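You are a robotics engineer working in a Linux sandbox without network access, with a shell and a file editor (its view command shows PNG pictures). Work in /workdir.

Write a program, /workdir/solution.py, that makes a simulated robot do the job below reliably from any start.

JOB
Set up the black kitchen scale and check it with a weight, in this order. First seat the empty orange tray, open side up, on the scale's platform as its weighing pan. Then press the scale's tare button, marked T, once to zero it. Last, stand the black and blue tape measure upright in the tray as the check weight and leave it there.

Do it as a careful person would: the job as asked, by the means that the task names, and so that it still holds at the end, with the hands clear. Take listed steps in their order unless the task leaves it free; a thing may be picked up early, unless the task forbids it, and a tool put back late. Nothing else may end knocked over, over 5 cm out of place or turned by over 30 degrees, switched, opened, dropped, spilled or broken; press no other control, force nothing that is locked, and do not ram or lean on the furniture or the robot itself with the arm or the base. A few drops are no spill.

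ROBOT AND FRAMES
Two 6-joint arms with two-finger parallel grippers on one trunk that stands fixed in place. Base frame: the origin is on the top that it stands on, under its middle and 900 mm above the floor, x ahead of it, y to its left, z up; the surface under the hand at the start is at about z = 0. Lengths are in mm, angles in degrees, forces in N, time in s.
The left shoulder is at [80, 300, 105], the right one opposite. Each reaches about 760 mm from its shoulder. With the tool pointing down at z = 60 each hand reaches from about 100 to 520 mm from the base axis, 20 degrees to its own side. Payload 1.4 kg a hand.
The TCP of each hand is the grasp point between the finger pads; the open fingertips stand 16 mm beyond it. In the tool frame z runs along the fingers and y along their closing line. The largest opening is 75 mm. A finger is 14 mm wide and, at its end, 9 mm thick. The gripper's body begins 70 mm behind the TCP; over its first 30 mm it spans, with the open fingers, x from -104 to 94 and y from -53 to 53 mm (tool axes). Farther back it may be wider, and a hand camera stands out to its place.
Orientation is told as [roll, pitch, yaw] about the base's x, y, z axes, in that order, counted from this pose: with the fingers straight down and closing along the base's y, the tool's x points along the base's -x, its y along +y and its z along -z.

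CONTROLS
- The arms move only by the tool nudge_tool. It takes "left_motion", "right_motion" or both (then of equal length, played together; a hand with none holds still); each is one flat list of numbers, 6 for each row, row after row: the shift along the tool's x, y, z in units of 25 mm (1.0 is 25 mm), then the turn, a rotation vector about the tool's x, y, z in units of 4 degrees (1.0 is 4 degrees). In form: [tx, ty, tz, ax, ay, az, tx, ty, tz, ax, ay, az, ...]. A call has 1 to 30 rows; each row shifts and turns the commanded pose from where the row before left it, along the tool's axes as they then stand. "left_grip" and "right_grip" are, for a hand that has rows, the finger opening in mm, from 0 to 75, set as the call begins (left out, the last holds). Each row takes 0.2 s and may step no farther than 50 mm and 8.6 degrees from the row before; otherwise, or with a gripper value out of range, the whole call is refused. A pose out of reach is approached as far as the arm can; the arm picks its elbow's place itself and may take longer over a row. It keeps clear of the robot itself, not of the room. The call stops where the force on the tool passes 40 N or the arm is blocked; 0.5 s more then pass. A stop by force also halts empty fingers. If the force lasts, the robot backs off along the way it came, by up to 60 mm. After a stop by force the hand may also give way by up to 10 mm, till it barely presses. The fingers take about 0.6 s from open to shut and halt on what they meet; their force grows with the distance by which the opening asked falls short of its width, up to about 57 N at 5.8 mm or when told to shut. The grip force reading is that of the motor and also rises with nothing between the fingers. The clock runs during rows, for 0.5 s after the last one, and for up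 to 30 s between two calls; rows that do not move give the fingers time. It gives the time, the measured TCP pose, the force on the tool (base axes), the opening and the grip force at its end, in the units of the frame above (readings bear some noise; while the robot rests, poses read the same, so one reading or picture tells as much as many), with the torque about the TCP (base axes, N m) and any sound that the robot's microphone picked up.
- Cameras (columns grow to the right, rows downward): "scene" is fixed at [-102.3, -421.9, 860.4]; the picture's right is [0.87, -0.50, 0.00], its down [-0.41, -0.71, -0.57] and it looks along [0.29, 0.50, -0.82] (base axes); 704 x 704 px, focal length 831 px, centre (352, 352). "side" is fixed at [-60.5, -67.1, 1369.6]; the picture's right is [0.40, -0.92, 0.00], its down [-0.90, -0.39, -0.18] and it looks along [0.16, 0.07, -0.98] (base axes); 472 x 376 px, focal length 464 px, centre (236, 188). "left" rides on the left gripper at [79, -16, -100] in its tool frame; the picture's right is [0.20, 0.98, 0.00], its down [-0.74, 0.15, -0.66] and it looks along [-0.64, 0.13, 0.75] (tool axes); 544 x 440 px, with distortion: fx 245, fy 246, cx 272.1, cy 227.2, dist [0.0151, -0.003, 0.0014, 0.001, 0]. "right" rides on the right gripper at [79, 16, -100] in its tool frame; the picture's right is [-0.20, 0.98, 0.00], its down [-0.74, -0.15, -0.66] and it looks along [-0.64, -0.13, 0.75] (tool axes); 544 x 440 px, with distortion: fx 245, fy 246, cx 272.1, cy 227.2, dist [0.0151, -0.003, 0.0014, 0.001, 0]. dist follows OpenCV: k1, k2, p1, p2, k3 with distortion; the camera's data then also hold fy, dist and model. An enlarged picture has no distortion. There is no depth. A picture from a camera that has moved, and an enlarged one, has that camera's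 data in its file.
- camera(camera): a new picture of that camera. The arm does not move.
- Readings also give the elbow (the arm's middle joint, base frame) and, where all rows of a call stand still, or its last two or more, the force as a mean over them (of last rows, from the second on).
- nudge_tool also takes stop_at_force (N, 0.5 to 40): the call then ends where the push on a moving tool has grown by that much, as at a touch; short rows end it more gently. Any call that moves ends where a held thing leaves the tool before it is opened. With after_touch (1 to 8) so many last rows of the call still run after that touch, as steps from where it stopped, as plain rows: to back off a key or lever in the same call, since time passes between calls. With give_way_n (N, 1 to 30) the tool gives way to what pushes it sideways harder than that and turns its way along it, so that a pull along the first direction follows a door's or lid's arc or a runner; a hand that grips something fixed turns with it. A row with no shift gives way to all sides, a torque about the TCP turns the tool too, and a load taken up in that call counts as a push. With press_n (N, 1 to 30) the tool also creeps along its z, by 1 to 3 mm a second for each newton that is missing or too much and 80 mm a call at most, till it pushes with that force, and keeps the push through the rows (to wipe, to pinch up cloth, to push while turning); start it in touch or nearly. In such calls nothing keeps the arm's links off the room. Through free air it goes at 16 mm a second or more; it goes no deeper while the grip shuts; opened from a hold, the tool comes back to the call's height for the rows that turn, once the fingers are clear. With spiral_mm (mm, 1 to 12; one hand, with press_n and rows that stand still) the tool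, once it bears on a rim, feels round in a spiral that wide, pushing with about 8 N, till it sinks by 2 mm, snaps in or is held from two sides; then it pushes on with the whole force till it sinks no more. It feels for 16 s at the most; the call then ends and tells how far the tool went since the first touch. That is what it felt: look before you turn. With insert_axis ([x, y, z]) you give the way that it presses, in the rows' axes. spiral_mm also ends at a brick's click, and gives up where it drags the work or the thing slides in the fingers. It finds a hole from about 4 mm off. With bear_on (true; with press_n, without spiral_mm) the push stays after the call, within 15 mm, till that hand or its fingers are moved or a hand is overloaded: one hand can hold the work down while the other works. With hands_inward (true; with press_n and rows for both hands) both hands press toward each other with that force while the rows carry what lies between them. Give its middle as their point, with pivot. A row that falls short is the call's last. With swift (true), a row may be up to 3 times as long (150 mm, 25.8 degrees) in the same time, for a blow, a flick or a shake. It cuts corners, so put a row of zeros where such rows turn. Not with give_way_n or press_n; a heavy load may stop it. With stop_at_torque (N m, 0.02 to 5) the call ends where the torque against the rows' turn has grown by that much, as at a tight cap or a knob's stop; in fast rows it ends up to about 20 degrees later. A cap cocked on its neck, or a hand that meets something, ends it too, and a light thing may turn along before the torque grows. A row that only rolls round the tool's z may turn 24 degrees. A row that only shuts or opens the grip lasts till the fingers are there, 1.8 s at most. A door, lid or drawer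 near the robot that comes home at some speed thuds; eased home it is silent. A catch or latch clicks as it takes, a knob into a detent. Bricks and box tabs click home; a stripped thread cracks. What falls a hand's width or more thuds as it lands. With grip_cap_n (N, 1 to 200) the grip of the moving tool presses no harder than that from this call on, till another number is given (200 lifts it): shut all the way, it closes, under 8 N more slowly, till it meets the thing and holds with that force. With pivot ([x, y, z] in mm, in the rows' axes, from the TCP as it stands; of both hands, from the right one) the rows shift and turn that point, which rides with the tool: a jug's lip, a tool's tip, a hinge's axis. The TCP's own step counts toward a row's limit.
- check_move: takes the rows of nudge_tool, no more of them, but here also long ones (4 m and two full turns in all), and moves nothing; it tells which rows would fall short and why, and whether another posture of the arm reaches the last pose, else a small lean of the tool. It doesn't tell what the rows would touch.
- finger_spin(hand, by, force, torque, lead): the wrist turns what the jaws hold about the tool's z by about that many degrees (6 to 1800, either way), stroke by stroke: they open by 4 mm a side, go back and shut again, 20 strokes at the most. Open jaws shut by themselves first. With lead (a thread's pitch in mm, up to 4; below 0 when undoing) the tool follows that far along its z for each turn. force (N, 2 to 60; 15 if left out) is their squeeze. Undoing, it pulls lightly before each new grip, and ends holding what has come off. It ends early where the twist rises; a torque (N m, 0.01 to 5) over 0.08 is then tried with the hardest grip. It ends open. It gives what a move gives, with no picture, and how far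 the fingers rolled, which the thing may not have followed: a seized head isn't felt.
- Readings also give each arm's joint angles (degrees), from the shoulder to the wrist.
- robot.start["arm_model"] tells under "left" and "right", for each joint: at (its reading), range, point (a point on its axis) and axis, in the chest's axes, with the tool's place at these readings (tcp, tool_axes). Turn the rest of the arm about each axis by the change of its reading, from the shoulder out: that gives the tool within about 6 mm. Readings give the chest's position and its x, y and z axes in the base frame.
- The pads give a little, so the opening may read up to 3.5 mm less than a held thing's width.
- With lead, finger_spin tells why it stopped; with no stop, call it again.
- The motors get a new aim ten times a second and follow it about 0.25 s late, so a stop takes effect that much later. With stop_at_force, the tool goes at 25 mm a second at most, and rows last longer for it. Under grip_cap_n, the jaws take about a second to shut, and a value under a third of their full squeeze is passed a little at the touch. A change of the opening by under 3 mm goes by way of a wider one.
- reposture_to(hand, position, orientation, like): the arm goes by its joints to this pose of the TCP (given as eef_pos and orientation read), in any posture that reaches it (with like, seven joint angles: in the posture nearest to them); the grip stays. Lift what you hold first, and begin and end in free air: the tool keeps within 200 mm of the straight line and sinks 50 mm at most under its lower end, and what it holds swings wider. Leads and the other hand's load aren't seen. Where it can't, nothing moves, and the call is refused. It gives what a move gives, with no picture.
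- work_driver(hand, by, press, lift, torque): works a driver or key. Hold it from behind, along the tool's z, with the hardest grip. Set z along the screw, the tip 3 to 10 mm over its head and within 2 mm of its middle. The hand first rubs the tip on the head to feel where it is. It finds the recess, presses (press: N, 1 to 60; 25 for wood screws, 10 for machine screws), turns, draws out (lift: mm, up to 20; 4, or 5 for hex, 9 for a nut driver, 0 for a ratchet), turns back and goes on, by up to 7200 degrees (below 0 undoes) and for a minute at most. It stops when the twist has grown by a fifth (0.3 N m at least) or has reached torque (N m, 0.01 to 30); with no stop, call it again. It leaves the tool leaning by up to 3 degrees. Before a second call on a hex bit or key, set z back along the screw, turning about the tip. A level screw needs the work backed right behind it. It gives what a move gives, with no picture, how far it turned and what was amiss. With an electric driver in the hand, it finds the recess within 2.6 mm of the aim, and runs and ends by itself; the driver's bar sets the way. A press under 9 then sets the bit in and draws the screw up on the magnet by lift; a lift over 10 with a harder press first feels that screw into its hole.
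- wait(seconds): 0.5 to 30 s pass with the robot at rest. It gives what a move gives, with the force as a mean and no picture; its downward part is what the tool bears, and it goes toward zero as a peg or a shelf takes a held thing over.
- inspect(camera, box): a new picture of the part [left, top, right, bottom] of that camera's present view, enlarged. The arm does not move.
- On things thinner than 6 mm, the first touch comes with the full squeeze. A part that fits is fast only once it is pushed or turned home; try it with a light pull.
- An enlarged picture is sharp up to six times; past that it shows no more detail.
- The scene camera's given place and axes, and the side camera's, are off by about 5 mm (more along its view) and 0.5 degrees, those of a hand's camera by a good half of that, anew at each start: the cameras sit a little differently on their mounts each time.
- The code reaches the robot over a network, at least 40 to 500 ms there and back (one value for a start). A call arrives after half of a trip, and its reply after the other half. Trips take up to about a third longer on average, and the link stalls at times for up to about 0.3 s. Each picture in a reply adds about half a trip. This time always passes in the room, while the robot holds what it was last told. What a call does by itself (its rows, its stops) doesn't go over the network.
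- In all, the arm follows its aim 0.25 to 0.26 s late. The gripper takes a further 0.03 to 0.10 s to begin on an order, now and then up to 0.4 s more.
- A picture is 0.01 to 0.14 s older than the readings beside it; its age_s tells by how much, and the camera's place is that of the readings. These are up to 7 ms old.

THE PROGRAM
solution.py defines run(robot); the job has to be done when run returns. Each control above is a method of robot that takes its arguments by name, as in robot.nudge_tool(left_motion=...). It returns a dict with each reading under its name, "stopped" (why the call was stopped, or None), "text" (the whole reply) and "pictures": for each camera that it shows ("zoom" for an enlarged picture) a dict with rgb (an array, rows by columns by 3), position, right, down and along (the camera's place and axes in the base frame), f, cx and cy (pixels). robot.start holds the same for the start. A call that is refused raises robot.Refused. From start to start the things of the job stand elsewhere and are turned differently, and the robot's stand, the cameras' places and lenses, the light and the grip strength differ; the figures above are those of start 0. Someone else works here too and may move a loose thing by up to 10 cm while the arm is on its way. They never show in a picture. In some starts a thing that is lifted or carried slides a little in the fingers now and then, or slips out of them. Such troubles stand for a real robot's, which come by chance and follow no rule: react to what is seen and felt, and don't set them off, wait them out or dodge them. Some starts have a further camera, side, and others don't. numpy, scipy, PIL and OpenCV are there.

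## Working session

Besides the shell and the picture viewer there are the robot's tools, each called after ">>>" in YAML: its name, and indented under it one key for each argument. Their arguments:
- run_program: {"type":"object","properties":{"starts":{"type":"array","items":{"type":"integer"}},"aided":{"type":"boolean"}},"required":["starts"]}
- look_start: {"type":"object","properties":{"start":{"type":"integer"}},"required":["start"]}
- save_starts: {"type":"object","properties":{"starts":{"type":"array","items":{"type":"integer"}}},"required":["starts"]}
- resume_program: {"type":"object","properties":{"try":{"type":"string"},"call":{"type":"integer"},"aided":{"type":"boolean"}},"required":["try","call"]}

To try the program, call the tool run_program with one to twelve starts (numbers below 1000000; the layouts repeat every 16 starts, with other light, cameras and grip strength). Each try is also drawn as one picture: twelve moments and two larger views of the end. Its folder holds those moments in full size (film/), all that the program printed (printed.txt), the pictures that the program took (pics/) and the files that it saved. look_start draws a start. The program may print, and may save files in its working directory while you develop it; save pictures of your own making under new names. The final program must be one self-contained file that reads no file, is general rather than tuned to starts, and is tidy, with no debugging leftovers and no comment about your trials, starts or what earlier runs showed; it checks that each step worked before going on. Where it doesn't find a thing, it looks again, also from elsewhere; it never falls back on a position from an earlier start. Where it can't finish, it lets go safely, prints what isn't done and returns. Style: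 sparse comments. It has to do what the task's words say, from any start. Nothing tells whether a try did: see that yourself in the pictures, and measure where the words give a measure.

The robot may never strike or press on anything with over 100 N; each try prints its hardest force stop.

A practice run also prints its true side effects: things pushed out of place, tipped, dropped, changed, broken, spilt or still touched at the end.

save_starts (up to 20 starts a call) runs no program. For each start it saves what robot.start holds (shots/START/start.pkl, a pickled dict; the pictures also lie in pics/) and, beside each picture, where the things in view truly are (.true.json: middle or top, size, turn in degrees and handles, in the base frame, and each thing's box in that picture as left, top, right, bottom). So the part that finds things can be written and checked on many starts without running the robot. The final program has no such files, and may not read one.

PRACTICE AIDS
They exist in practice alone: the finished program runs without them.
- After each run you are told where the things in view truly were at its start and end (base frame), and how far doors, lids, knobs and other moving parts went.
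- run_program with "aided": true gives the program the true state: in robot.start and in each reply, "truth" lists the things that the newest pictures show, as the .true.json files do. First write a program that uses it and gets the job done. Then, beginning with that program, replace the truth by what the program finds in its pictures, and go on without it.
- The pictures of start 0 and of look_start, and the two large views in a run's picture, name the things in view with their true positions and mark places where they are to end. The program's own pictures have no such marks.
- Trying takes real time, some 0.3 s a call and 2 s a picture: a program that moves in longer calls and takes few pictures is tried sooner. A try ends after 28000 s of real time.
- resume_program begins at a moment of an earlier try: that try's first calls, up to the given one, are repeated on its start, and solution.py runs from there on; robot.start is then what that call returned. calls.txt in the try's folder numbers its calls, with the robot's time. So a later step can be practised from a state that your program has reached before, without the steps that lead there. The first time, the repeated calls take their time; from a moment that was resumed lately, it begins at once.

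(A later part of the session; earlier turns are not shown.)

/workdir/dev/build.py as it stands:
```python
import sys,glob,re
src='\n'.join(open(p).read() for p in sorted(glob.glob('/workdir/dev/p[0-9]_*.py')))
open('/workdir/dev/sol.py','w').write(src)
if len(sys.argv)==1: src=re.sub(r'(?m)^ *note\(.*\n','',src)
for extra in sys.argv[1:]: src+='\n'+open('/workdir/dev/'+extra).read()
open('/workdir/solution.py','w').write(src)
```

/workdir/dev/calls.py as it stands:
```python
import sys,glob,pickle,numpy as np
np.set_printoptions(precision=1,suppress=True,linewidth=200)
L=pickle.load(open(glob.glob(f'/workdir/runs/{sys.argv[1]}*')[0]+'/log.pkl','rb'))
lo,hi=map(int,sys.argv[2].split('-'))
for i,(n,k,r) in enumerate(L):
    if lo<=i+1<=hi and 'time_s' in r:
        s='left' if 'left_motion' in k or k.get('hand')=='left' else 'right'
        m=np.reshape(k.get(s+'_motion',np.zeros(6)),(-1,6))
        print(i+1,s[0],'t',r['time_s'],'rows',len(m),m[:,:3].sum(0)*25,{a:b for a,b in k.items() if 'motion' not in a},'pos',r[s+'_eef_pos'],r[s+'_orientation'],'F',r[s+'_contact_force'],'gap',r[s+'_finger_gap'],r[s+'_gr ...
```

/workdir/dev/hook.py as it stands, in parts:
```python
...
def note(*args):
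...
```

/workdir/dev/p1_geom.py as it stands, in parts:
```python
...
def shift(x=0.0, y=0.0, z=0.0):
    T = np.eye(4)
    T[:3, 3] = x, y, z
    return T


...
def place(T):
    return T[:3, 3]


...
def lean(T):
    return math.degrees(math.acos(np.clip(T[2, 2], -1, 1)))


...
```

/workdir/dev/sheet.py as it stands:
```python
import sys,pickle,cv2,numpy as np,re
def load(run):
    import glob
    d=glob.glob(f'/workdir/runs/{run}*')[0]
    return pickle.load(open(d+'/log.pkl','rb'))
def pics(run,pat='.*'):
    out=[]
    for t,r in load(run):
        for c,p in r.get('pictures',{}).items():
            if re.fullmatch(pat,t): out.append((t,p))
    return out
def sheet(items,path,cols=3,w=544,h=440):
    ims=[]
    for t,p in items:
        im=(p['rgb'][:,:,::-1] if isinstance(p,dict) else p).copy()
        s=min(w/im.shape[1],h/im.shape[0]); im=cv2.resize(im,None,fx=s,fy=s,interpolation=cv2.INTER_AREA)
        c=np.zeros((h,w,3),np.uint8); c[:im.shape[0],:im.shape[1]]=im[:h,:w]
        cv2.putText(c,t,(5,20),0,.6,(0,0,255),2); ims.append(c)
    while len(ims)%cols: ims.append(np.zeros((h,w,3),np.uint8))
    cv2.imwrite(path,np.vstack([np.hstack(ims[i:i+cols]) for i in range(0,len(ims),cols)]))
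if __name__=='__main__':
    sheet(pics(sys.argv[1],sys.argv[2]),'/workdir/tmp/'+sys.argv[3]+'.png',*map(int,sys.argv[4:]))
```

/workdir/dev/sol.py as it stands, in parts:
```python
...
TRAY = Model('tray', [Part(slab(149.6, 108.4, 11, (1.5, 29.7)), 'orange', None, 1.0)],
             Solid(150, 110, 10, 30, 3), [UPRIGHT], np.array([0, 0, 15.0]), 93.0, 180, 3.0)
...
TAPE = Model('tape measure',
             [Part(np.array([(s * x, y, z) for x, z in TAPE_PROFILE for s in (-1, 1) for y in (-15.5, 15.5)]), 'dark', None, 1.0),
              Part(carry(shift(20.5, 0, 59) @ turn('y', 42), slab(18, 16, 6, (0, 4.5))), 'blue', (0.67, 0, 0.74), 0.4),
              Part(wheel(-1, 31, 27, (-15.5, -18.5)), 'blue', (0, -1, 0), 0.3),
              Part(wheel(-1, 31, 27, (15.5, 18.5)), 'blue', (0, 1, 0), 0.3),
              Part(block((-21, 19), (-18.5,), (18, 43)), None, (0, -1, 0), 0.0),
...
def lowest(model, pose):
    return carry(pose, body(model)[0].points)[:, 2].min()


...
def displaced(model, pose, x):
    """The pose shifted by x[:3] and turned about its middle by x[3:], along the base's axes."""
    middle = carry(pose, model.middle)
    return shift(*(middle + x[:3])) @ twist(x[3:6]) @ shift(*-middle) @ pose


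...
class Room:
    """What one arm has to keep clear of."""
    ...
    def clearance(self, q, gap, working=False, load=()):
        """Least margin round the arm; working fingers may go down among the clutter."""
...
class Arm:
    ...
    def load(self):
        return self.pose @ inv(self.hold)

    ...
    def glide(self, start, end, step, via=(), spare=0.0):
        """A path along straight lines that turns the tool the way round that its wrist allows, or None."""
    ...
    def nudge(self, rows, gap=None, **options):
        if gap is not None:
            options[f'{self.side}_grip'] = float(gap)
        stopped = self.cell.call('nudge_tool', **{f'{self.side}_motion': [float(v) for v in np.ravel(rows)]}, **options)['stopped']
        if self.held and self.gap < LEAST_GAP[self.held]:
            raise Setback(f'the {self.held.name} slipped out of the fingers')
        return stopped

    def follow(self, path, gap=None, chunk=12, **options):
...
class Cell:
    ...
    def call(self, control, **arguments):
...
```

```bash
cd /workdir/dev; cat moved.py; python3 moved.py 019; grep -E 'mount|gripped|plan' ../runs/019_start128/notes.txt | cut -c1-160; python3 calls.py 019_start128 20-34
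```

```text
import pickle,glob,sys,os,numpy as np
for run in sorted(d for p in sys.argv[1:] for d in glob.glob(f'/workdir/runs/{p}*')):
    L=pickle.load(open(run+'/log.pkl','rb')); seen=[]; out=[]
    for i,(n,k,r) in enumerate(L):
        if 'truth' in r and r.get('pictures'):
            th=r['truth']['things'] if isinstance(r['truth'],dict) else r['truth']
            for o in th:
                p=o.get('centre',o.get('top'))
                if p is None or o['name'] in('printed tray','tape measure'): continue
                p=np.array(p); y=o.get('yaw') or 0
                same=[s for s in seen if s[0]==o['name'] and np.linalg.norm(s[1]-p)<28]
                if not same: seen.append([o['name'],p,y,i+1]); continue
                s=min(same,key=lambda s:np.linalg.norm(s[1]-p))
                if np.abs(s[1]-p).max()>1 or abs((y-s[2]+180)%360-180)>2: out.append(f"{o['name']} {s[3]}-{i+1} {p-s[1]} {y-s[2]:.0f}")
                s[1:]=p,y,i+1
    g=[(i,r) for i,(n,k,r) in enumerate(L) if any(a.endswith('_grip') and b==0 for a,b in k.items())][0]
    s='left' if 'left_grip' in L[g[0]][1] else 'right'
    print(os.path.basename(run),'z',L[g[0]][2][s+'_eef_pos'][2],'Fz',L[g[0]-1][2][s+'_contact_force'][2],L[g[0]][2][s+'_contact_force'][2],out)
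019_start128 z 33.4 Fz 1.3 0.3 []
019_start129 z 31.2 Fz 1.3 1.4 []
019_start135 z 27.7 Fz 1.2 2.4 []
019_start137 z 30.0 Fz 1.3 -0.8 ['scorched coaster 22-26 [1. 3. 0.] -2']
[1] mount left [ 2.1 -0.9 -0.5  0.2  0.1 -0.1] 209.88 0.82 1.09
[1] mount right [ 3.1 -2.6  2.1  0.1  0.   0.6] 228.22 0.90 0.98
[22] mount left [-0.6  0.2  0.4 -0.1  0.1 -0.1] 221.00 0.86 0.55
[22] plan left tray 24.74 25.00 hold [ 0. 53. 31.] yaw 180 tilt 10 gap 32.0 seat [14.5  0.  18. ] 90 0
[28] gripped 1.80 [ 0.3 52.9 30.2]
[53] plan left tape measure 34.60 25.00 hold [ 0.  0. 42.] yaw 180 tilt 25 gap 68.0 seat [0. 0. 3.] 105 0
[62] gripped 31.80 [ 1.2  0.4 42.2]
[72] plan left tape measure 34.60 25.00 hold [ 0.  0. 42.] yaw 180 tilt 25 gap 68.0 seat [0. 0. 3.] 105 0
[79] gripped 31.50 [ 0.6 -0.2 41. ]
20 l t 55.4 rows 8 [ -33.5 -248.5   23. ] {'left_grip': 75.0} pos [358.9, 299.7, 196.5] [-1.5, -12.4, 21.0] F [-1.2, 0.5, 0.2] gap 75.0 0.1 
21 l t 57.4 rows 7 [   3.8 -239.5   64.4] {} pos [419.8, 75.3, 133.7] [0.3, -15.1, 0.2] F [-2.7, 2.9, -1.1] gap 75.0 0.1 
23 l t 63.5 rows 6 [203.2  17.  -30.3] {'left_grip': 32.0} pos [213.2, 76.1, 119.5] [-1.6, -7.5, 10.6] F [2.2, -2.5, 2.2] gap 32.3 0.0 
25 l t 65.9 rows 5 [ 0.1  0.  43.9] {} pos [217.9, 75.2, 76.3] [-2.3, -6.9, 11.7] F [-2.4, 1.8, -0.6] gap 32.3 0.1 
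27 l t 69.1 rows 8 [-3.4  2.1 42.6] {'stop_at_force': 16} pos [226.2, 77.1, 34.7] [-2.5, -6.9, 11.9] F [-1.1, -0.1, 1.3] gap 32.3 0.1 
28 l t 70.7 rows 4 [0. 0. 0.] {'left_grip': 0.0} pos [225.4, 77.3, 33.4] [-2.8, -6.8, 11.7] F [0.8, -2.6, 0.3] gap 1.8 56.6 
29 l t 72.4 rows 5 [ -6.8  -2.4 -58.2] {} pos [227.2, 76.5, 91.5] [-3.1, -7.0, 11.6] F [1.1, -0.2, -1.9] gap 1.8 56.9 
31 l t 77.0 rows 6 [-70.    0.2   8.9] {} pos [296.2, 74.7, 92.3] [-4.4, -8.7, -20.6] F [-3.4, 2.5, -2.2] gap 1.8 56.9 
32 l t 78.8 rows 6 [-60.7  38.8   7.7] {} pos [370.9, 71.2, 91.9] [-4.9, -11.3, -53.1] F [-4.0, 3.3, -2.9] gap 1.8 56.9 
33 l t 80.6 rows 6 [-27.5  64.8   0.5] {} pos [441.2, 70.8, 91.9] [-3.4, -12.9, -85.3] F [-7.1, 3.1, -2.0] gap 1.8 56.9 
```

```bash
cd /workdir/dev; python3 - <<'E'
import pickle
L=pickle.load(open('/workdir/runs/019_start128/log.pkl','rb'))
last=None
for i,(n,k,r) in enumerate(L):
    if 'truth' in r and r.get('pictures'):
        th=r['truth']['things'] if isinstance(r['truth'],dict) else r['truth']
        g=[(o['name'],o.get('centre'),o.get('yaw')) for o in th if 'gear' in o['name']]
        if g!=last: print(i+1,g)
        last=g
E
ls ../runs/019_start128/film; python3 shots.py 019_start128 20-94; cat shots.py
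```

```text
1 []
22 [('printed gear', [295.0, 10.0, 4.0], -53.0), ('printed gear', [220.0, 25.0, 4.0], -90.0)]
24 [('printed gear', [220.0, 25.0, 4.0], -90.0), ('printed gear', [295.0, 10.0, 4.0], -53.0)]
34 [('printed gear', [295.0, 10.0, 4.0], -53.0), ('printed gear', [220.0, 25.0, 4.0], -90.0)]
56 [('printed gear', [220.0, 25.0, 4.0], -90.0), ('printed gear', [295.0, 10.0, 4.0], -53.0)]
72 [('printed gear', [248.0, 12.0, 4.0], -90.0), ('printed gear', [357.0, -4.0, 4.0], -45.0)]
85 [('printed gear', [357.0, -4.0, 4.0], -45.0)]
93 [('printed gear', [357.0, -4.0, 4.0], -45.0), ('printed gear', [248.0, 12.0, 4.0], -90.0)]
00_0s.png
01_7s.png
02_31s.png
03_57s.png
04_69s.png
05_84s.png
06_96s.png
07_109s.png
08_133s.png
09_175s.png
10_194s.png
11_216s.png
import sys,glob,pickle
import sheet as S
L=pickle.load(open(glob.glob(f'/workdir/runs/{sys.argv[1]}*')[0]+'/log.pkl','rb'))
lo,hi=map(int,sys.argv[2].split('-')); a=list(map(int,sys.argv[3:])) or [4,400,324]
S.sheet([(f'{i+1} {c}',p) for i,(n,k,r) in enumerate(L) if lo<=i+1<=hi for c,p in r.get('pictures',{}).items()],'/workdir/tmp/a.png',*a)
```

```bash
cd /workdir/dev; cat > exp4.py <<'E'

_pick = pick
_EXP = {'done': False}
def pick(cell, model, options):
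    plan = _pick(cell, model, options)
    if model is TAPE and not _EXP['done']:
        _EXP['done'] = True
        arm = plan.arm
        k = int(cell.robot.start['pictures']['scene']['rgb'].sum())
        pose, room = arm.load, Room(arm, cell.poses, TAPE)
        toward = place(cell.vacated[TRAY]) - place(pose); toward[2] = 0
        for s, angle, sign in itertools.product((0, 0.15, 0.3, 0.45), (50, 42), (1, -1) if k % 2 else (-1, 1)):
            end = displaced(TAPE, shift(*(toward * s)) @ pose, np.r_[0, 0, 0, angle * sign * pose[:3, 0]])
            end = shift(z=22 - lowest(TAPE, end)) @ end
            path = arm.glide(arm.pose, end @ arm.hold, 15, spare=4)
            if path and min(room.clearance(q, 75, True) for q in path) > 8:
                arm.follow(path)
                note('DROP', place(arm.load), lean(arm.load))
                cell.call('nudge_tool', **{f'{arm.side}_motion': [0.0] * 12 + [0, 0, -1.0, 0, 0, 0] * 2, f'{arm.side}_grip': 75.0})
                arm.nudge(np.zeros((3, 6)), 0)
    return plan
E
python3 build.py hook.py exp4.py
cat > after.sh <<'E'
#!/bin/bash
# after.sh RUN N: notes after the forced event
for d in /workdir/runs/$1*; do echo "== $(basename $d)"; cut -c1-190 $d/notes.txt | sed -e 's/tape measure/tape/; s/; the commanded.*//; s/true .*measure/true/; s/the tape does not stand in the tray/C/; s/  */ /g' | awk '/DROP/{f=1} f' | grep -E "${3:-DROP|true|plan|SETB|gripped|set down|! |Error|seat}" | awk '{k=$2 $3 $4 $5 $6 $7} $2!="true" || k!=l {print} $2=="true" {l=k}' | cut -c1-140 | head -${2:-25}; done
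E
chmod +x after.sh
```

```text
(no output)
```

>>> run_program:
  starts: [144,130,132,151,140,143]
  aided: true

```text
start 144: the program ran to its end; ended at 145 s after 69 calls; force stops 0; side effects: none; picture: runs/020_start144/film.png
truly, at the start (base frame, mm): printed tray middle [219.0, 134.0, 15.0], turned 7.0 degrees; kitchen scale pan top [498.0, 70.0, 18.0], turned -90.0 degrees; kitchen scale tare button middle [394.0, 15.0, 19.0], slid to -0.0 (shut 0.0, open 2.0); tape measure middle [60.0, -126.0, 33.0], turned 47.0 degrees; dryer heat dial middle [432.0, 300.0, 57.0], turned to 0.0 degrees (shut 0.0, open 180.0); failed print middle [370.0, 303.0, 9.0], turned -90.0 degrees; printed knob middle [350.0, -175.0, 13.0], turned 132.0 degrees; printed block middle [450.0, -250.0, 18.0], turned -90.0 degrees; printed cup middle [450.0, -150.0, 38.0], turned -90.0 degrees; scorched coaster middle [350.0, 215.0, 3.0], turned -82.0 degrees; dryer start button middle [435.0, 430.0, 53.0], slid to -0.0 (shut 0.0, open 2.0); printed cube middle [270.0, -185.0, 10.0], turned 95.0 degrees; glass cleaner bottle middle [480.0, -370.0, 112.0], turned 110.0 degrees; sponge middle [510.0, 198.0, 16.0]; glue stick cap middle [230.0, 230.0, 79.0], turned -90.0 degrees; spool dryer middle [559.0, 360.0, 46.0], turned -90.0 degrees
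truly, at the end (base frame, mm): printed tray middle [499.0, 72.0, 33.0], turned -91.0 degrees; kitchen scale pan top [498.0, 70.0, 18.0], turned -90.0 degrees; kitchen scale tare button middle [394.0, 15.0, 19.0], slid to -0.0 (shut 0.0, open 2.0); tape measure middle [501.0, 74.0, 55.0], turned 164.0 degrees; pair of laser goggles middle [299.0, 414.0, 25.0], turned -86.0 degrees; plywood coaster middle [225.0, 530.0, 3.0], turned -87.0 degrees; clip lever middle [201.0, 287.0, 10.0], turned to -0.0 degrees (shut 0.0, open 35.0); binder clip middle [201.0, 284.0, 5.0], turned 10.0 degrees; glue stick cap middle [230.0, 230.0, 79.0], turned -90.0 degrees; cleaning cloth middle [298.0, -322.0, 1.0]; engraver mains cord middle [322.0, 611.0, 21.0]; clip lever middle [387.0, 499.0, 10.0], turned to -0.0 degrees (shut 0.0, open 35.0); binder clip middle [384.0, 497.0, 5.0], turned -60.0 degrees; glue stick middle [230.0, 230.0, 39.0], turned -90.0 degrees; dryer start button middle [435.0, 430.0, 53.0], slid to -0.0 (shut 0.0, open 2.0); failed print middle [370.0, 303.0, 9.0], turned -90.0 degrees
truly, parts that move: kitchen scale tare button slides from 0 (shut) to 2 (open) mm: -0 at the start, -0 to -0 on the way, -0 at the end; dryer heat dial turns from 0 (shut) to 180 (open) degrees: 0 at the start, 0 to 0 on the way, 0 at the end; dryer start button slides from 0 (shut) to 2 (open) mm: -0 at the start, -0 to -0 on the way, -0 at the end; glass cleaner bottle trigger turns from 0 (shut) to 20 (open) degrees: -0 at the start, -0 to -0 on the way, -0 at the end; clip lever turns from 0 (shut) to 35 (open) degrees: -0 at the start, -0 to -0 on the way, -0 at the end; engraver power switch turns from -12 (shut) to 12 (open) degrees: -12 at the start, -12 to -12 on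 the way, -12 at the end; clip lever turns from 0 (shut) to 35 (open) degrees: -0 at the start, -0 to -0 on the way, -0 at the end; clip lever turns from 0 (shut) to 35 (open) degrees: -0 at the start, -0 to -0 on the way, -0 at the end
Done.

start 130: the program ran to its end; ended at 254 s after 96 calls; force stops 0; side effects: none; picture: runs/020_start130/film.png
truly, at the start (base frame, mm): printed tray middle [240.0, 59.0, 15.0], turned 0.0 degrees; kitchen scale pan top [498.0, 20.0, 18.0], turned -90.0 degrees; kitchen scale tare button middle [394.0, -35.0, 19.0], slid to -0.0 (shut 0.0, open 2.0); tape measure middle [102.0, 60.0, 33.0], turned 151.0 degrees; dryer heat dial middle [432.0, 250.0, 57.0], turned to 0.0 degrees (shut 0.0, open 180.0); dryer start button middle [435.0, 380.0, 53.0], slid to -0.0 (shut 0.0, open 2.0); printed block middle [450.0, -300.0, 18.0], turned -90.0 degrees; failed print middle [370.0, 253.0, 9.0], turned -90.0 degrees; printed knob middle [350.0, -225.0, 13.0], turned 132.0 degrees; glass cleaner bottle middle [480.0, -420.0, 112.0], turned 110.0 degrees; printed cup middle [450.0, -200.0, 38.0], turned -90.0 degrees; spool dryer middle [559.0, 310.0, 46.0], turned -90.0 degrees; cleaning cloth middle [298.0, -372.0, 1.0]; pair of laser goggles middle [299.0, 364.0, 25.0], turned -86.0 degrees; glass cleaner bottle trigger middle [490.0, -449.0, 180.0], turned to -0.0 degrees (shut 0.0, open 20.0); scorched coaster middle [350.0, 165.0, 3.0], turned -82.0 degrees
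truly, at the end (base frame, mm): printed tray middle [498.0, 23.0, 33.0], turned -90.0 degrees; kitchen scale pan top [498.0, 20.0, 18.0], turned -90.0 degrees; kitchen scale tare button middle [394.0, -35.0, 19.0], slid to -0.0 (shut 0.0, open 2.0); tape measure middle [502.0, 23.0, 55.0], turned 165.0 degrees; plywood coaster middle [225.0, 480.0, 3.0], turned -87.0 degrees; pair of laser goggles middle [299.0, 364.0, 25.0], turned -86.0 degrees; engraver power switch middle [237.0, 655.0, 52.0], turned to -12.0 degrees (shut -12.0, open 12.0); engraver mains cord middle [322.0, 561.0, 21.0]; cleaning cloth middle [298.0, -372.0, 1.0]; clip lever middle [387.0, 449.0, 10.0], turned to -0.0 degrees (shut 0.0, open 35.0); binder clip middle [384.0, 447.0, 5.0], turned -60.0 degrees; printed cube middle [210.0, -235.0, 10.0], turned 58.0 degrees; clip lever middle [201.0, 237.0, 10.0], turned to -0.0 degrees (shut 0.0, open 35.0); dryer start button middle [435.0, 380.0, 53.0], slid to -0.0 (shut 0.0, open 2.0); binder clip middle [201.0, 234.0, 5.0], turned 10.0 degrees; printed cube middle [270.0, -235.0, 10.0], turned 95.0 degrees
truly, parts that move: kitchen scale tare button slides from 0 (shut) to 2 (open) mm: -0 at the start, -0 to -0 on the way, -0 at the end; dryer heat dial turns from 0 (shut) to 180 (open) degrees: 0 at the start, 0 to 0 on the way, 0 at the end; dryer start button slides from 0 (shut) to 2 (open) mm: -0 at the start, -0 to -0 on the way, -0 at the end; glass cleaner bottle trigger turns from 0 (shut) to 20 (open) degrees: -0 at the start, -0 to -0 on the way, -0 at the end; clip lever turns from 0 (shut) to 35 (open) degrees: -0 at the start, -0 to -0 on the way, -0 at the end; clip lever turns from 0 (shut) to 35 (open) degrees: -0 at the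 start, -0 to -0 on the way, -0 at the end; engraver power switch turns from -12 (shut) to 12 (open) degrees: -12 at the start, -12 to -12 on the way, -12 at the end; engraver start button slides from 0 (shut) to 2 (open) mm: -0 at the start, -0 to -0 on the way, -0 at the end
Setback: the tape measure slipped out of the fingers.
Done.

start 132: the program ran to its end; ended at 156 s after 76 calls; force stops 0; side effects: none; picture: runs/020_start132/film.png
truly, at the start (base frame, mm): printed tray middle [190.0, 109.0, 15.0], turned 0.0 degrees; kitchen scale pan top [448.0, 70.0, 18.0], turned -90.0 degrees; kitchen scale tare button middle [344.0, 15.0, 19.0], slid to -0.0 (shut 0.0, open 2.0); tape measure middle [26.0, -139.0, 33.0], turned -18.0 degrees; dryer heat dial middle [382.0, 300.0, 57.0], turned to 0.0 degrees (shut 0.0, open 180.0); printed block middle [400.0, -250.0, 18.0], turned -90.0 degrees; printed cup middle [400.0, -150.0, 38.0], turned -90.0 degrees; failed print middle [320.0, 303.0, 9.0], turned -90.0 degrees; printed knob middle [300.0, -175.0, 13.0], turned 132.0 degrees; glass cleaner bottle middle [430.0, -370.0, 112.0], turned 110.0 degrees; dryer lid middle [533.0, 360.0, 98.0], turned to -0.0 degrees (shut 0.0, open 100.0); dryer start button middle [385.0, 430.0, 53.0], slid to -0.0 (shut 0.0, open 2.0); spool dryer middle [509.0, 360.0, 46.0], turned -90.0 degrees; sponge middle [460.0, 198.0, 16.0]; lid middle [410.0, -50.0, 94.0], turned -90.0 degrees; scorched coaster middle [300.0, 215.0, 3.0], turned -82.0 degrees
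truly, at the end (base frame, mm): printed tray middle [447.0, 73.0, 33.0], turned -90.0 degrees; kitchen scale pan top [448.0, 70.0, 18.0], turned -90.0 degrees; kitchen scale tare button middle [344.0, 15.0, 19.0], slid to -0.0 (shut 0.0, open 2.0); tape measure middle [449.0, 76.0, 55.0], turned 15.0 degrees; pair of laser goggles middle [249.0, 414.0, 25.0], turned -86.0 degrees; plywood coaster middle [175.0, 530.0, 3.0], turned -87.0 degrees; engraver mains cord middle [272.0, 611.0, 21.0]; cleaning cloth middle [248.0, -322.0, 1.0]; clip lever middle [337.0, 499.0, 10.0], turned to -0.0 degrees (shut 0.0, open 35.0); binder clip middle [334.0, 497.0, 5.0], turned -60.0 degrees; dryer start button middle [385.0, 430.0, 53.0], slid to -0.0 (shut 0.0, open 2.0); clip lever middle [151.0, 287.0, 10.0], turned to -0.0 degrees (shut 0.0, open 35.0); glue stick cap middle [180.0, 230.0, 79.0], turned -90.0 degrees; binder clip middle [151.0, 284.0, 5.0], turned 10.0 degrees; glass cleaner bottle middle [430.0, -370.0, 112.0], turned 110.0 degrees; glue stick middle [180.0, 230.0, 39.0], turned -90.0 degrees
truly, parts that move: kitchen scale tare button slides from 0 (shut) to 2 (open) mm: -0 at the start, -0 to -0 on the way, -0 at the end; dryer heat dial turns from 0 (shut) to 180 (open) degrees: 0 at the start, 0 to 0 on the way, 0 at the end; dryer lid turns from 0 (shut) to 100 (open) degrees: -0 at the start, -0 to -0 on the way, -0 at the end; dryer start button slides from 0 (shut) to 2 (open) mm: -0 at the start, -0 to -0 on the way, -0 at the end; glass cleaner bottle trigger turns from 0 (shut) to 20 (open) degrees: -0 at the start, -0 to -0 on the way, -0 at the end; clip lever turns from 0 (shut) to 35 (open) degrees: -0 at the start, -0 to -0 on the way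, -0 at the end; clip lever turns from 0 (shut) to 35 (open) degrees: -0 at the start, -0 to -0 on the way, -0 at the end; engraver power switch turns from -12 (shut) to 12 (open) degrees: -12 at the start, -12 to -12 on the way, -12 at the end
Done.

start 151: the program ran to its end; ended at 370 s after 177 calls; force stops 0; side effects: none; picture: runs/020_start151/film.png
truly, at the start (base frame, mm): printed tray middle [212.0, -369.0, 15.0], turned -177.0 degrees; kitchen scale pan top [498.0, -430.0, 18.0], turned -90.0 degrees; kitchen scale tare button middle [394.0, -485.0, 19.0], slid to -0.0 (shut 0.0, open 2.0); tape measure middle [-10.0, -550.0, 33.0], turned 166.0 degrees; engraver start button middle [238.0, 270.0, 53.0], slid to -0.0 (shut 0.0, open 2.0); printed bracket middle [220.0, -545.0, 20.0], turned -16.0 degrees; laser head middle [441.0, 265.0, 147.0], slid to -0.0 (shut 0.0, open 310.0); engraver power switch middle [237.0, 205.0, 52.0], turned to -12.0 degrees (shut -12.0, open 12.0); printed gear middle [220.0, -475.0, 4.0], turned -90.0 degrees; sanding block middle [240.0, -620.0, 15.0], turned -10.0 degrees; printed cube middle [210.0, -685.0, 10.0], turned 58.0 degrees; printed gear middle [295.0, -490.0, 4.0], turned -53.0 degrees; printed bracket middle [325.0, -565.0, 20.0], turned 21.0 degrees; engraver gantry middle [452.0, 436.0, 117.0], slid to -0.0 (shut -80.0, open 110.0); printed cube middle [270.0, -685.0, 10.0], turned 95.0 degrees; engraver mains cord middle [322.0, 111.0, 21.0]
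truly, at the end (base frame, mm): printed tray middle [490.0, -435.0, 33.0], turned 89.0 degrees; kitchen scale pan top [498.0, -430.0, 18.0], turned -90.0 degrees; kitchen scale tare button middle [394.0, -485.0, 19.0], slid to -0.0 (shut 0.0, open 2.0); tape measure middle [486.0, -440.0, 55.0], turned 89.0 degrees; printed gear middle [220.0, -475.0, 4.0], turned -90.0 degrees; printed bracket middle [220.0, -545.0, 20.0], turned -16.0 degrees; printed gear middle [295.0, -490.0, 4.0], turned -53.0 degrees; glue stick cap middle [230.0, -270.0, 79.0], turned -90.0 degrees; sanding block middle [240.0, -620.0, 15.0], turned -10.0 degrees; engraver start button middle [238.0, 270.0, 53.0], slid to -0.0 (shut 0.0, open 2.0); printed bracket middle [325.0, -565.0, 20.0], turned 21.0 degrees; glue stick middle [230.0, -270.0, 39.0], turned -90.0 degrees; printed cube middle [210.0, -685.0, 10.0], turned 58.0 degrees; engraver gantry middle [452.0, 436.0, 117.0], slid to -0.0 (shut -80.0, open 110.0); printed cube middle [270.0, -685.0, 10.0], turned 95.0 degrees; engraver power switch middle [237.0, 205.0, 52.0], turned to -12.0 degrees (shut -12.0, open 12.0)
truly, parts that move: kitchen scale tare button slides from 0 (shut) to 2 (open) mm: -0 at the start, -0 to -0 on the way, -0 at the end; engraver start button slides from 0 (shut) to 2 (open) mm: -0 at the start, -0 to -0 on the way, -0 at the end; laser head slides from 0 (shut) to 310 (open) mm: -0 at the start, -0 to -0 on the way, -0 at the end; engraver power switch turns from -12 (shut) to 12 (open) degrees: -12 at the start, -12 to -12 on the way, -12 at the end; engraver gantry slides from -80 (shut) to 110 (open) mm: -0 at the start, -0 to -0 on the way, -0 at the end; dryer heat dial turns from 0 (shut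) to 180 (open) degrees: 0 at the start, 0 to 0 on the way, 0 at the end; clip lever turns from 0 (shut) to 35 (open) degrees: -0 at the start, -0 to -0 on the way, -0 at the end; bottom left small parts cabinet drawer slides from 0 (shut) to 125 (open) mm: 0 at the start, 0 to 0 on the way, 0 at the end
Setback: the tape measure slipped out of the fingers.
Setback: the tray is not where it was.
Setback: nudge_tool was refused: 96.2 is not a number from 0 to 75.
Setback: the tray slipped out of the fingers.
Done.

start 140: the program ran to its end; ended at 199 s after 85 calls; force stops 0; side effects: none; picture: runs/020_start140/film.png
truly, at the start (base frame, mm): printed tray middle [240.0, 159.0, 15.0], turned 0.0 degrees; kitchen scale pan top [498.0, 120.0, 18.0], turned -90.0 degrees; kitchen scale tare button middle [394.0, 65.0, 19.0], slid to -0.0 (shut 0.0, open 2.0); tape measure middle [25.0, 124.0, 33.0], turned -41.0 degrees; dryer heat dial middle [432.0, 350.0, 57.0], turned to 0.0 degrees (shut 0.0, open 180.0); failed print middle [370.0, 353.0, 9.0], turned -90.0 degrees; scorched coaster middle [350.0, 265.0, 3.0], turned -82.0 degrees; cleaning cloth middle [298.0, -272.0, 1.0]; sponge middle [510.0, 248.0, 16.0]; glue stick cap middle [230.0, 280.0, 79.0], turned -90.0 degrees; glass cleaner bottle middle [480.0, -320.0, 112.0], turned 110.0 degrees; glue stick middle [230.0, 280.0, 39.0], turned -90.0 degrees; dryer start button middle [435.0, 480.0, 53.0], slid to -0.0 (shut 0.0, open 2.0); spool dryer middle [559.0, 410.0, 46.0], turned -90.0 degrees; printed cube middle [270.0, -135.0, 10.0], turned 95.0 degrees; printed block middle [450.0, -200.0, 18.0], turned -90.0 degrees
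truly, at the end (base frame, mm): printed tray middle [500.0, 121.0, 33.0], turned -90.0 degrees; kitchen scale pan top [498.0, 120.0, 18.0], turned -90.0 degrees; kitchen scale tare button middle [394.0, 65.0, 19.0], slid to -0.0 (shut 0.0, open 2.0); tape measure middle [504.0, 122.0, 55.0], turned 15.0 degrees; pair of laser goggles middle [299.0, 464.0, 25.0], turned -86.0 degrees; glue stick cap middle [230.0, 280.0, 79.0], turned -90.0 degrees; plywood coaster middle [225.0, 580.0, 3.0], turned -87.0 degrees; binder clip middle [201.0, 334.0, 5.0], turned 10.0 degrees; glue stick middle [230.0, 280.0, 39.0], turned -90.0 degrees; dryer start button middle [435.0, 480.0, 53.0], slid to -0.0 (shut 0.0, open 2.0); failed print middle [370.0, 353.0, 9.0], turned -90.0 degrees; clip lever middle [387.0, 549.0, 10.0], turned to -0.0 degrees (shut 0.0, open 35.0); binder clip middle [384.0, 547.0, 5.0], turned -60.0 degrees; engraver mains cord middle [322.0, 661.0, 21.0]; dryer heat dial middle [432.0, 350.0, 57.0], turned to 0.0 degrees (shut 0.0, open 180.0); cleaning cloth middle [298.0, -272.0, 1.0]
truly, parts that move: kitchen scale tare button slides from 0 (shut) to 2 (open) mm: -0 at the start, -0 to -0 on the way, -0 at the end; dryer heat dial turns from 0 (shut) to 180 (open) degrees: 0 at the start, 0 to 0 on the way, 0 at the end; dryer start button slides from 0 (shut) to 2 (open) mm: -0 at the start, -0 to -0 on the way, -0 at the end; clip lever turns from 0 (shut) to 35 (open) degrees: -0 at the start, -0 to -0 on the way, -0 at the end; clip lever turns from 0 (shut) to 35 (open) degrees: -0 at the start, -0 to -0 on the way, -0 at the end; clip lever turns from 0 (shut) to 35 (open) degrees: -0 at the start, -0 to -0 on the way, -0 at the end; dryer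 lid turns from 0 (shut) to 100 (open) degrees: -0 at the start, -0 to -0 on the way, -0 at the end; glass cleaner bottle trigger turns from 0 (shut) to 20 (open) degrees: -0 at the start, -0 to -0 on the way, -0 at the end
Setback: the tape measure slipped out of the fingers.
Setback: the left hand fell short.
Setback: the tape measure is not where it was.
Done.

start 143: the program ran to its end; ended at 189 s after 76 calls; force stops 0; side effects: none; picture: runs/020_start143/film.png
truly, at the start (base frame, mm): printed tray middle [240.0, 59.0, 15.0], turned 0.0 degrees; kitchen scale pan top [498.0, 20.0, 18.0], turned -90.0 degrees; kitchen scale tare button middle [394.0, -35.0, 19.0], slid to -0.0 (shut 0.0, open 2.0); tape measure middle [10.0, -120.0, 33.0], turned -180.0 degrees; dryer heat dial middle [432.0, 250.0, 57.0], turned to 0.0 degrees (shut 0.0, open 180.0); dryer start button middle [435.0, 380.0, 53.0], slid to -0.0 (shut 0.0, open 2.0); printed block middle [450.0, -300.0, 18.0], turned -90.0 degrees; failed print middle [370.0, 253.0, 9.0], turned -90.0 degrees; printed knob middle [350.0, -225.0, 13.0], turned 132.0 degrees; glass cleaner bottle middle [480.0, -420.0, 112.0], turned 110.0 degrees; printed cup middle [450.0, -200.0, 38.0], turned -90.0 degrees; spool dryer middle [559.0, 310.0, 46.0], turned -90.0 degrees; cleaning cloth middle [298.0, -372.0, 1.0]; glass cleaner bottle trigger middle [490.0, -449.0, 180.0], turned to -0.0 degrees (shut 0.0, open 20.0); pair of laser goggles middle [299.0, 364.0, 25.0], turned -86.0 degrees; scorched coaster middle [350.0, 165.0, 3.0], turned -82.0 degrees
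truly, at the end (base frame, mm): printed tray middle [498.0, 20.0, 33.0], turned -90.0 degrees; kitchen scale pan top [498.0, 20.0, 18.0], turned -90.0 degrees; kitchen scale tare button middle [394.0, -35.0, 19.0], slid to -0.0 (shut 0.0, open 2.0); tape measure middle [509.0, 19.0, 55.0], turned -16.0 degrees; plywood coaster middle [225.0, 480.0, 3.0], turned -87.0 degrees; pair of laser goggles middle [299.0, 364.0, 25.0], turned -86.0 degrees; engraver mains cord middle [322.0, 561.0, 21.0]; cleaning cloth middle [298.0, -372.0, 1.0]; clip lever middle [387.0, 449.0, 10.0], turned to -0.0 degrees (shut 0.0, open 35.0); binder clip middle [384.0, 447.0, 5.0], turned -60.0 degrees; dryer start button middle [435.0, 380.0, 53.0], slid to -0.0 (shut 0.0, open 2.0); clip lever middle [201.0, 237.0, 10.0], turned to -0.0 degrees (shut 0.0, open 35.0); binder clip middle [201.0, 234.0, 5.0], turned 10.0 degrees; printed cube middle [210.0, -235.0, 10.0], turned 58.0 degrees; glue stick cap middle [230.0, 180.0, 79.0], turned -90.0 degrees; printed cube middle [270.0, -235.0, 10.0], turned 95.0 degrees
truly, parts that move: kitchen scale tare button slides from 0 (shut) to 2 (open) mm: -0 at the start, -0 to -0 on the way, -0 at the end; dryer heat dial turns from 0 (shut) to 180 (open) degrees: 0 at the start, 0 to 0 on the way, 0 at the end; dryer start button slides from 0 (shut) to 2 (open) mm: -0 at the start, -0 to -0 on the way, -0 at the end; glass cleaner bottle trigger turns from 0 (shut) to 20 (open) degrees: -0 at the start, -0 to -0 on the way, -0 at the end; clip lever turns from 0 (shut) to 35 (open) degrees: -0 at the start, -0 to -0 on the way, -0 at the end; clip lever turns from 0 (shut) to 35 (open) degrees: -0 at the start, -0 to -0 on the way, -0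 at the end; dryer lid turns from 0 (shut) to 100 (open) degrees: -0 at the start, -0 to -0 on the way, -0 at the end; clip lever turns from 0 (shut) to 35 (open) degrees: -0 at the start, -0 to -0 on the way, -0 at the end
Done.
```

```bash
cd /workdir/dev; ./after.sh 020_start130 14; ./after.sh 020_start151 45 'DROP|true|plan|SETB|gripped|set down|! |Error|seat|hand right tray|search right tray|held'; ./after.sh 020_start140 20 'DROP|true|plan|SETB|gripped|set down|! |Error|seat|reach|tape'
```

```text
== 020_start130
[66] DROP [153.9 69.3 26. ] 38.56
[68] SETBACK the tape slipped out of the fingers
[73] true [147, 62, 33] 150 1
[73] plan left tape 34.60 25.00 hold [ 0. 0. 42.] yaw 180 tilt 25 gap 68.0 seat [0. 0. 3.] -105 0
[83] gripped 31.70 [-0.2 0.2 42.8]
[88] true [491, 8, 99] 164 2
[91] set down [ 1.3 -0.8 4.6] [5.5, -3.1, 1.0]
[95] true [502, 23, 55] 165 1
== 020_start151
[58] DROP [ -15.6 -576.8 41.9] 51.55
[60] SETBACK the tape slipped out of the fingers
[65] true [-15, -562, 16] 162 90
[65] plan right tape 30.27 25.00 hold [ 0. 9. 32.5] yaw 180 tilt -0 gap 75.0 seat [ 187. -348.8 17. ] 60 90
[71] gripped 67.00 [-0.7 7.3 31.1]
[80] set down [-0.4 0.9 -0.6] [-1.5, -0.8, 12.1]
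[85] true [212, -365, 16] 60 90
[85] plan right tape -31.44 7.19 hold [ 0. 11.6 29.4] yaw -90 tilt 70 gap 75.0 seat [-0. -9.9 7.8] 180 18
[94] gripped 71.70 [-0.5 9.8 28. ]
[98] true [483, -416, 70] 91 24
[98] hand right tray 20.19 sup 0.42 len 128/0 at [ 501.7 -419.9 18. ] yaw -89.7 lean 0.0
[98] SETBACK the tray is not where it was
[98] seat [ 196.7 -350.3 15.9] 59.07 80.03
[105] set down [-0.9 0.2 3.3] [1.5, -0.8, 7.3]
[105] SETBACK nudge_tool was refused: 96.2 is not a number from 0 to 75
[109] true [222, -372, 16] 61 90
[109] hand right tray 4.80 sup 1.00 len 281/0 at [ 551. -428.5 18. ] yaw -89.0 lean 0.1
[111] state ['the tray is not seated on the platform', 'C'] [51.2 0. -0. ]
[111] plan right tray 16.25 10.03 hold [ -0. -53. 31.] yaw 180 tilt -10 gap 32.0 seat [14.5 0. 18. ] -90 0
[114] hand right tray 2.11 sup 1.00 len 491/0 at [ 550.7 -428.4 18. ] yaw -88.9 lean 0.1
[117] hand right tray 0.17 sup 1.00 len 480/0 at [ 550.5 -428.3 18. ] yaw -88.8 lean 0.1
[119] gripped 1.90 [ 0.2 -53.2 34.3]
[121] held right tray [ 0.7 -0.1 1.5 -0.2 0.4 0.3] gap 1.9 sup 1.00 len 406/0 at [ 550.6 -429.8 54.4] yaw -89.1 lean 0.6
[122] ! stopped in row 6 (right hand): the held thing left the tool
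[122] SETBACK the tray slipped out of the fingers
[127] hand right tray 9.44 sup 0.94 len 402/0 at [ 513. -395.9 18.2] yaw -102.2 lean 0.3
[127] state ['the tray is not seated on the platform', 'C'] [12.3 32.4 0.2]
[127] plan right tray 19.19 11.30 hold [ -0. -53. 31.] yaw 180 tilt -0 gap 32.0 seat [14.5 0. 18. ] -90 0
[129] hand right tray 6.01 sup 1.00 len 484/0 at [ 512.2 -396. 18.1] yaw -101.2 lean 0.3
[131] hand right tray 3.09 sup 1.00 len 484/0 at [ 511.7 -396.7 18. ] yaw -101.1 lean 0.3
[134] gripped 1.90 [ -1.1 -52.4 32. ]
[136] held right tray [-5. -1.5 0.4 0.4 -1.4 -0.2] gap 1.9 sup 1.00 len 398/0 at [ 514.1 -391.1 56. ] yaw -100.9 lean 1.7
[138] held right tray [ 0.4 0. -0. -0.1 -0. 0. ] gap 1.9 sup 1.00 len 398/0 at [ 499.1 -428.2 58.3] yaw -91.2 lean 0.4
[143] set down [-0.2 -2.5 0.7] [1.2, -0.4, 2.2]
[148] hand right tray 0.47 sup 1.00 len 386/0 at [ 501. -432.9 18. ] yaw -90.0 lean 0.1
[148] plan right tape -30.02 12.27 hold [ 0. 16.6 29.4] yaw -90 tilt 70 gap 75.0 seat [-0. -9.9 7.8] 180 18
[150] plan right tape -31.48 7.62 hold [ 0. 11.6 29.4] yaw -90 tilt 70 gap 75.0 seat [-0. -9.9 7.8] 180 18
[155] plan right tape -42.05 2.58 hold [ 0. 6.6 29.4] yaw -90 tilt 70 gap 75.0 seat [-0. -9.9 7.8] 180 18
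[164] gripped 72.60 [-0. 6.3 29.5]
[168] true [485, -433, 75] 91 22
[168] hand right tray 4.79 sup 0.95 len 406/0 at [ 502.4 -432.7 18.1] yaw -91.7 lean 0.2
[172] set down [ 4.6 -1.1 5.8] [0.5, -1.2, 1.8]
[176] true [486, -440, 55] 89 1
[176] hand right tray 2.64 sup 0.99 len 319/0 at [ 500.3 -432.8 18. ] yaw -91.0 lean 0.1
== 020_start140
[55] DROP [ 74.2 123.3 29.5] 40.59
[56] ! None ["left hand out of reach, approached as far as the arm can: row 4 (row 4: the arm would meet the robot's body; short by 17.0 mm 
[57] SETBACK the tape slipped out of the fingers
[59] ! None ["left hand out of reach, approached as far as the arm can: row 1 (row 1: the arm would meet the robot's body; short by 8.0 mm a
[59] SETBACK the left hand fell short
[62] true [89, 118, 33] -35 1
[62] hand left tape 1.61 sup 0.95 len 179/0 at [ 86.1 119. -0. ] yaw -36.2 lean 0.1
[62] search left tape 0.52 sup 0.95 len 176/0 at [ 86.9 118. -0. ] yaw -36.2 lean 0.1
[62] search left tape 0.09 sup 0.48 len 78/0 at [ 47.6 206.4 17. ] yaw -179.1 lean 90.0
[62] search left tape 0.12 sup 0.43 len 76/0 at [ 26. 242.2 17. ] yaw -93.5 lean 90.0
[62] search left tape 1.25 sup 0.95 len 203/0 at [ 88.8 117.3 -7.9] yaw -34.1 lean 6.6
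[62] search left tape 0.60 sup 0.46 len 84/0 at [ 22.2 242.8 15.4] yaw -99.2 lean 87.0
[62] search left tape 0.10 sup 0.47 len 76/0 at [ 47.4 206.7 17. ] yaw -179.3 lean 89.0
[62] SETBACK the tape is not where it was
[64] fixed scene tape 0.82 sup 0.90 len 193/58 at [ 90.4 119.9 0. ] yaw -35.3 lean 0.1
[64] plan left tape 35.10 25.00 hold [ 0. 0. 42.] yaw 0 tilt 20 gap 68.0 seat [0. 0. 3.] 105 0
[66] hand left tape 1.14 sup 0.98 len 245/0 at [ 88.3 118.8 0. ] yaw -34.8 lean 0.0
[68] hand left tape 0.45 sup 0.96 len 238/0 at [ 87.6 118.5 0. ] yaw -34.1 lean 0.0
[71] gripped 31.60 [-1.4 0.6 41.4]
[76] true [500, 100, 93] 13 1
```

```bash
cd /workdir/dev; python3 calls.py 020_start151 94-98; python3 calls.py 020_start151 119-123;  python3 calls.py 020_start151 164-174; grep -E '^\[(85|98|109|121|127|148|168|176)\]' ../runs/020_start151/notes.txt | grep -E 'true|scale|state' | cut -c1-150; python3 shots.py 020_start151 98-168 4 400 324
```

```text
94 r t 215.8 rows 4 [0. 0. 0.] {'right_grip': 0.0} pos [207.0, -361.7, 29.5] [-0.9, 25.5, -29.1] F [-1.9, 1.2, 0.7] gap 71.7 57.8 
95 r t 217.7 rows 6 [ 24.7  -0.8 -56.5] {} pos [213.3, -364.0, 85.7] [-0.8, 23.9, -29.1] F [0.2, -1.0, -4.9] gap 71.7 57.3 
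96 r t 221.0 rows 7 [-120.6   24.1  -36. ] {} pos [338.3, -390.9, 105.5] [0.2, -9.6, -14.7] F [3.6, -1.1, -2.2] gap 71.2 56.0 
97 r t 223.0 rows 7 [-109.5   -6.5   87.4] {} pos [474.2, -415.5, 68.7] [0.9, -44.9, -0.5] F [-1.3, 0.7, -1.7] gap 71.2 55.7 
119 r t 259.9 rows 4 [0. 0. 0.] {'right_grip': 0.0} pos [494.5, -430.2, 56.2] [1.6, 12.4, 91.7] F [-4.8, 0.5, -0.5] gap 1.9 58.2 
120 r t 261.3 rows 4 [  8.6   1.6 -39.7] {} pos [494.1, -430.3, 94.3] [1.9, 12.3, 91.8] F [-2.7, 1.2, -2.6] gap 1.9 57.8 
122 r t 265.1 rows 6 [-2.1 49.9 -3.8] {} pos [444.7, -423.7, 101.7] [1.3, 12.4, 90.5] F [-2.9, -0.3, -2.4] gap 0.0 39.5 stopped in row 6 (right hand): the held thing left the tool; the commanded pose is now the measured one
123 r t 266.9 rows 4 [0. 0. 0.] {'right_grip': 75.0} pos [445.7, -423.7, 102.2] [1.1, 12.4, 90.5] F [1.2, -0.4, -0.2] gap 75.0 0.0 
164 r t 344.5 rows 4 [0. 0. 0.] {'right_grip': 0.0} pos [218.6, -368.1, 25.7] [1.1, 24.6, -28.3] F [-2.2, 1.2, 0.2] gap 72.6 57.9 
165 r t 346.3 rows 6 [ 24.2   1.1 -56.7] {} pos [224.6, -371.9, 82.2] [1.2, 23.1, -28.4] F [0.3, 1.3, -4.2] gap 72.6 57.6 
166 r t 349.6 rows 7 [-119.5   19.1  -35.9] {} pos [346.7, -402.0, 103.8] [1.9, -10.5, -14.3] F [2.2, -0.2, -0.9] gap 71.0 51.0 
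167 r t 351.8 rows 7 [-108.   -14.7   83.9] {} pos [478.6, -431.9, 73.3] [1.4, -46.3, -0.2] F [2.4, 1.0, -1.0] gap 71.0 51.6 
169 r t 353.3 rows 2 [-4.1 -4.  16.2] {} pos [493.1, -434.7, 64.6] [-1.0, -49.8, 0.4] F [-1.2, -0.6, -1.8] gap 71.0 51.7 
170 r t 354.7 rows 4 [ 3.7 -1.3  3.5] {} pos [494.2, -435.5, 59.5] [-1.1, -50.1, 0.1] F [-1.2, -1.2, -1.1] gap 71.0 51.9 
171 r t 356.1 rows 4 [ 4.6 -0.6  2.3] {} pos [494.5, -436.5, 55.9] [-1.0, -50.0, -0.4] F [-0.3, 0.1, -0.2] gap 71.0 52.0 
172 r t 357.4 rows 4 [4.7 0.7 2.1] {} pos [497.0, -437.0, 55.1] [-1.3, -51.3, -0.3] F [0.5, -1.2, 1.8] gap 71.0 51.9 
173 r t 359.7 rows 4 [0. 0. 0.] {'right_grip': 75.0} pos [496.9, -437.0, 55.3] [-1.3, -51.3, -0.3] F [0.2, 0.5, 0.2] gap 74.8 0.0 
174 r t 361.4 rows 5 [  0.7   0.6 -50.5] {} pos [460.2, -436.4, 86.5] [-2.1, -51.7, 0.1] F [4.8, -1.8, -0.6] gap 74.8 0.1 
[85]    true ed tray [495, -425, 33] 90 0 ale pan [498, -430, 18] -90  measure [212, -365, 16] 60 90
[85] state ['the tape measure does not stand in the tray'] [0.7 6.6 0.1]
[98]    true ed tray [546, -430, 33] 91 0 ale pan [498, -430, 18] -90  measure [483, -416, 70] 91 24
[109]    true ed tray [546, -430, 33] 91 0 ale pan [498, -430, 18] -90  measure [222, -372, 16] 61 90
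[109] hand right scale 4.63 sup 0.79 len 386/171 at [ 485.4 -427.8   -0. ] yaw -0.6 lean 0.1
[121]    true ed tray [547, -429, 70] 91 0 ale pan [498, -430, 18] -90  measure [222, -372, 16] 61 90
[127]    true ed tray [510, -395, 40] 80 6 ale pan [498, -430, 18] -90  measure [222, -372, 16] 61 90
[127] hand right scale 1.44 sup 0.96 len 420/176 at [ 485.9 -428.1   -0.1] yaw -0.5 lean 0.1
[127] state ['the tray is not seated on the platform', 'the tape measure does not stand in the tray'] [12.3 32.4  0.2]
[148]    true ed tray [495, -435, 33] 90 0 ale pan [498, -430, 18] -90  measure [222, -372, 16] 61 90
[148] hand right scale 1.50 sup 0.96 len 407/176 at [ 485.7 -428.5   -0.1] yaw -0.5 lean 0.1
[148] state ['the tape measure does not stand in the tray'] [ 0.8 -4.4  0.1]
[168]    true ed tray [495, -435, 33] 90 0 ale pan [498, -430, 18] -90  measure [485, -433, 75] 91 22
[176]    true ed tray [490, -435, 33] 89 0 ale pan [498, -430, 18] -90  measure [486, -440, 55] 89 1
[176] hand right scale 0.43 sup 0.97 len 441/176 at [ 485.7 -428.4   -0. ] yaw -0.8 lean 0.1
[176] state [] [ 0.3 -4.2  0. ]
```

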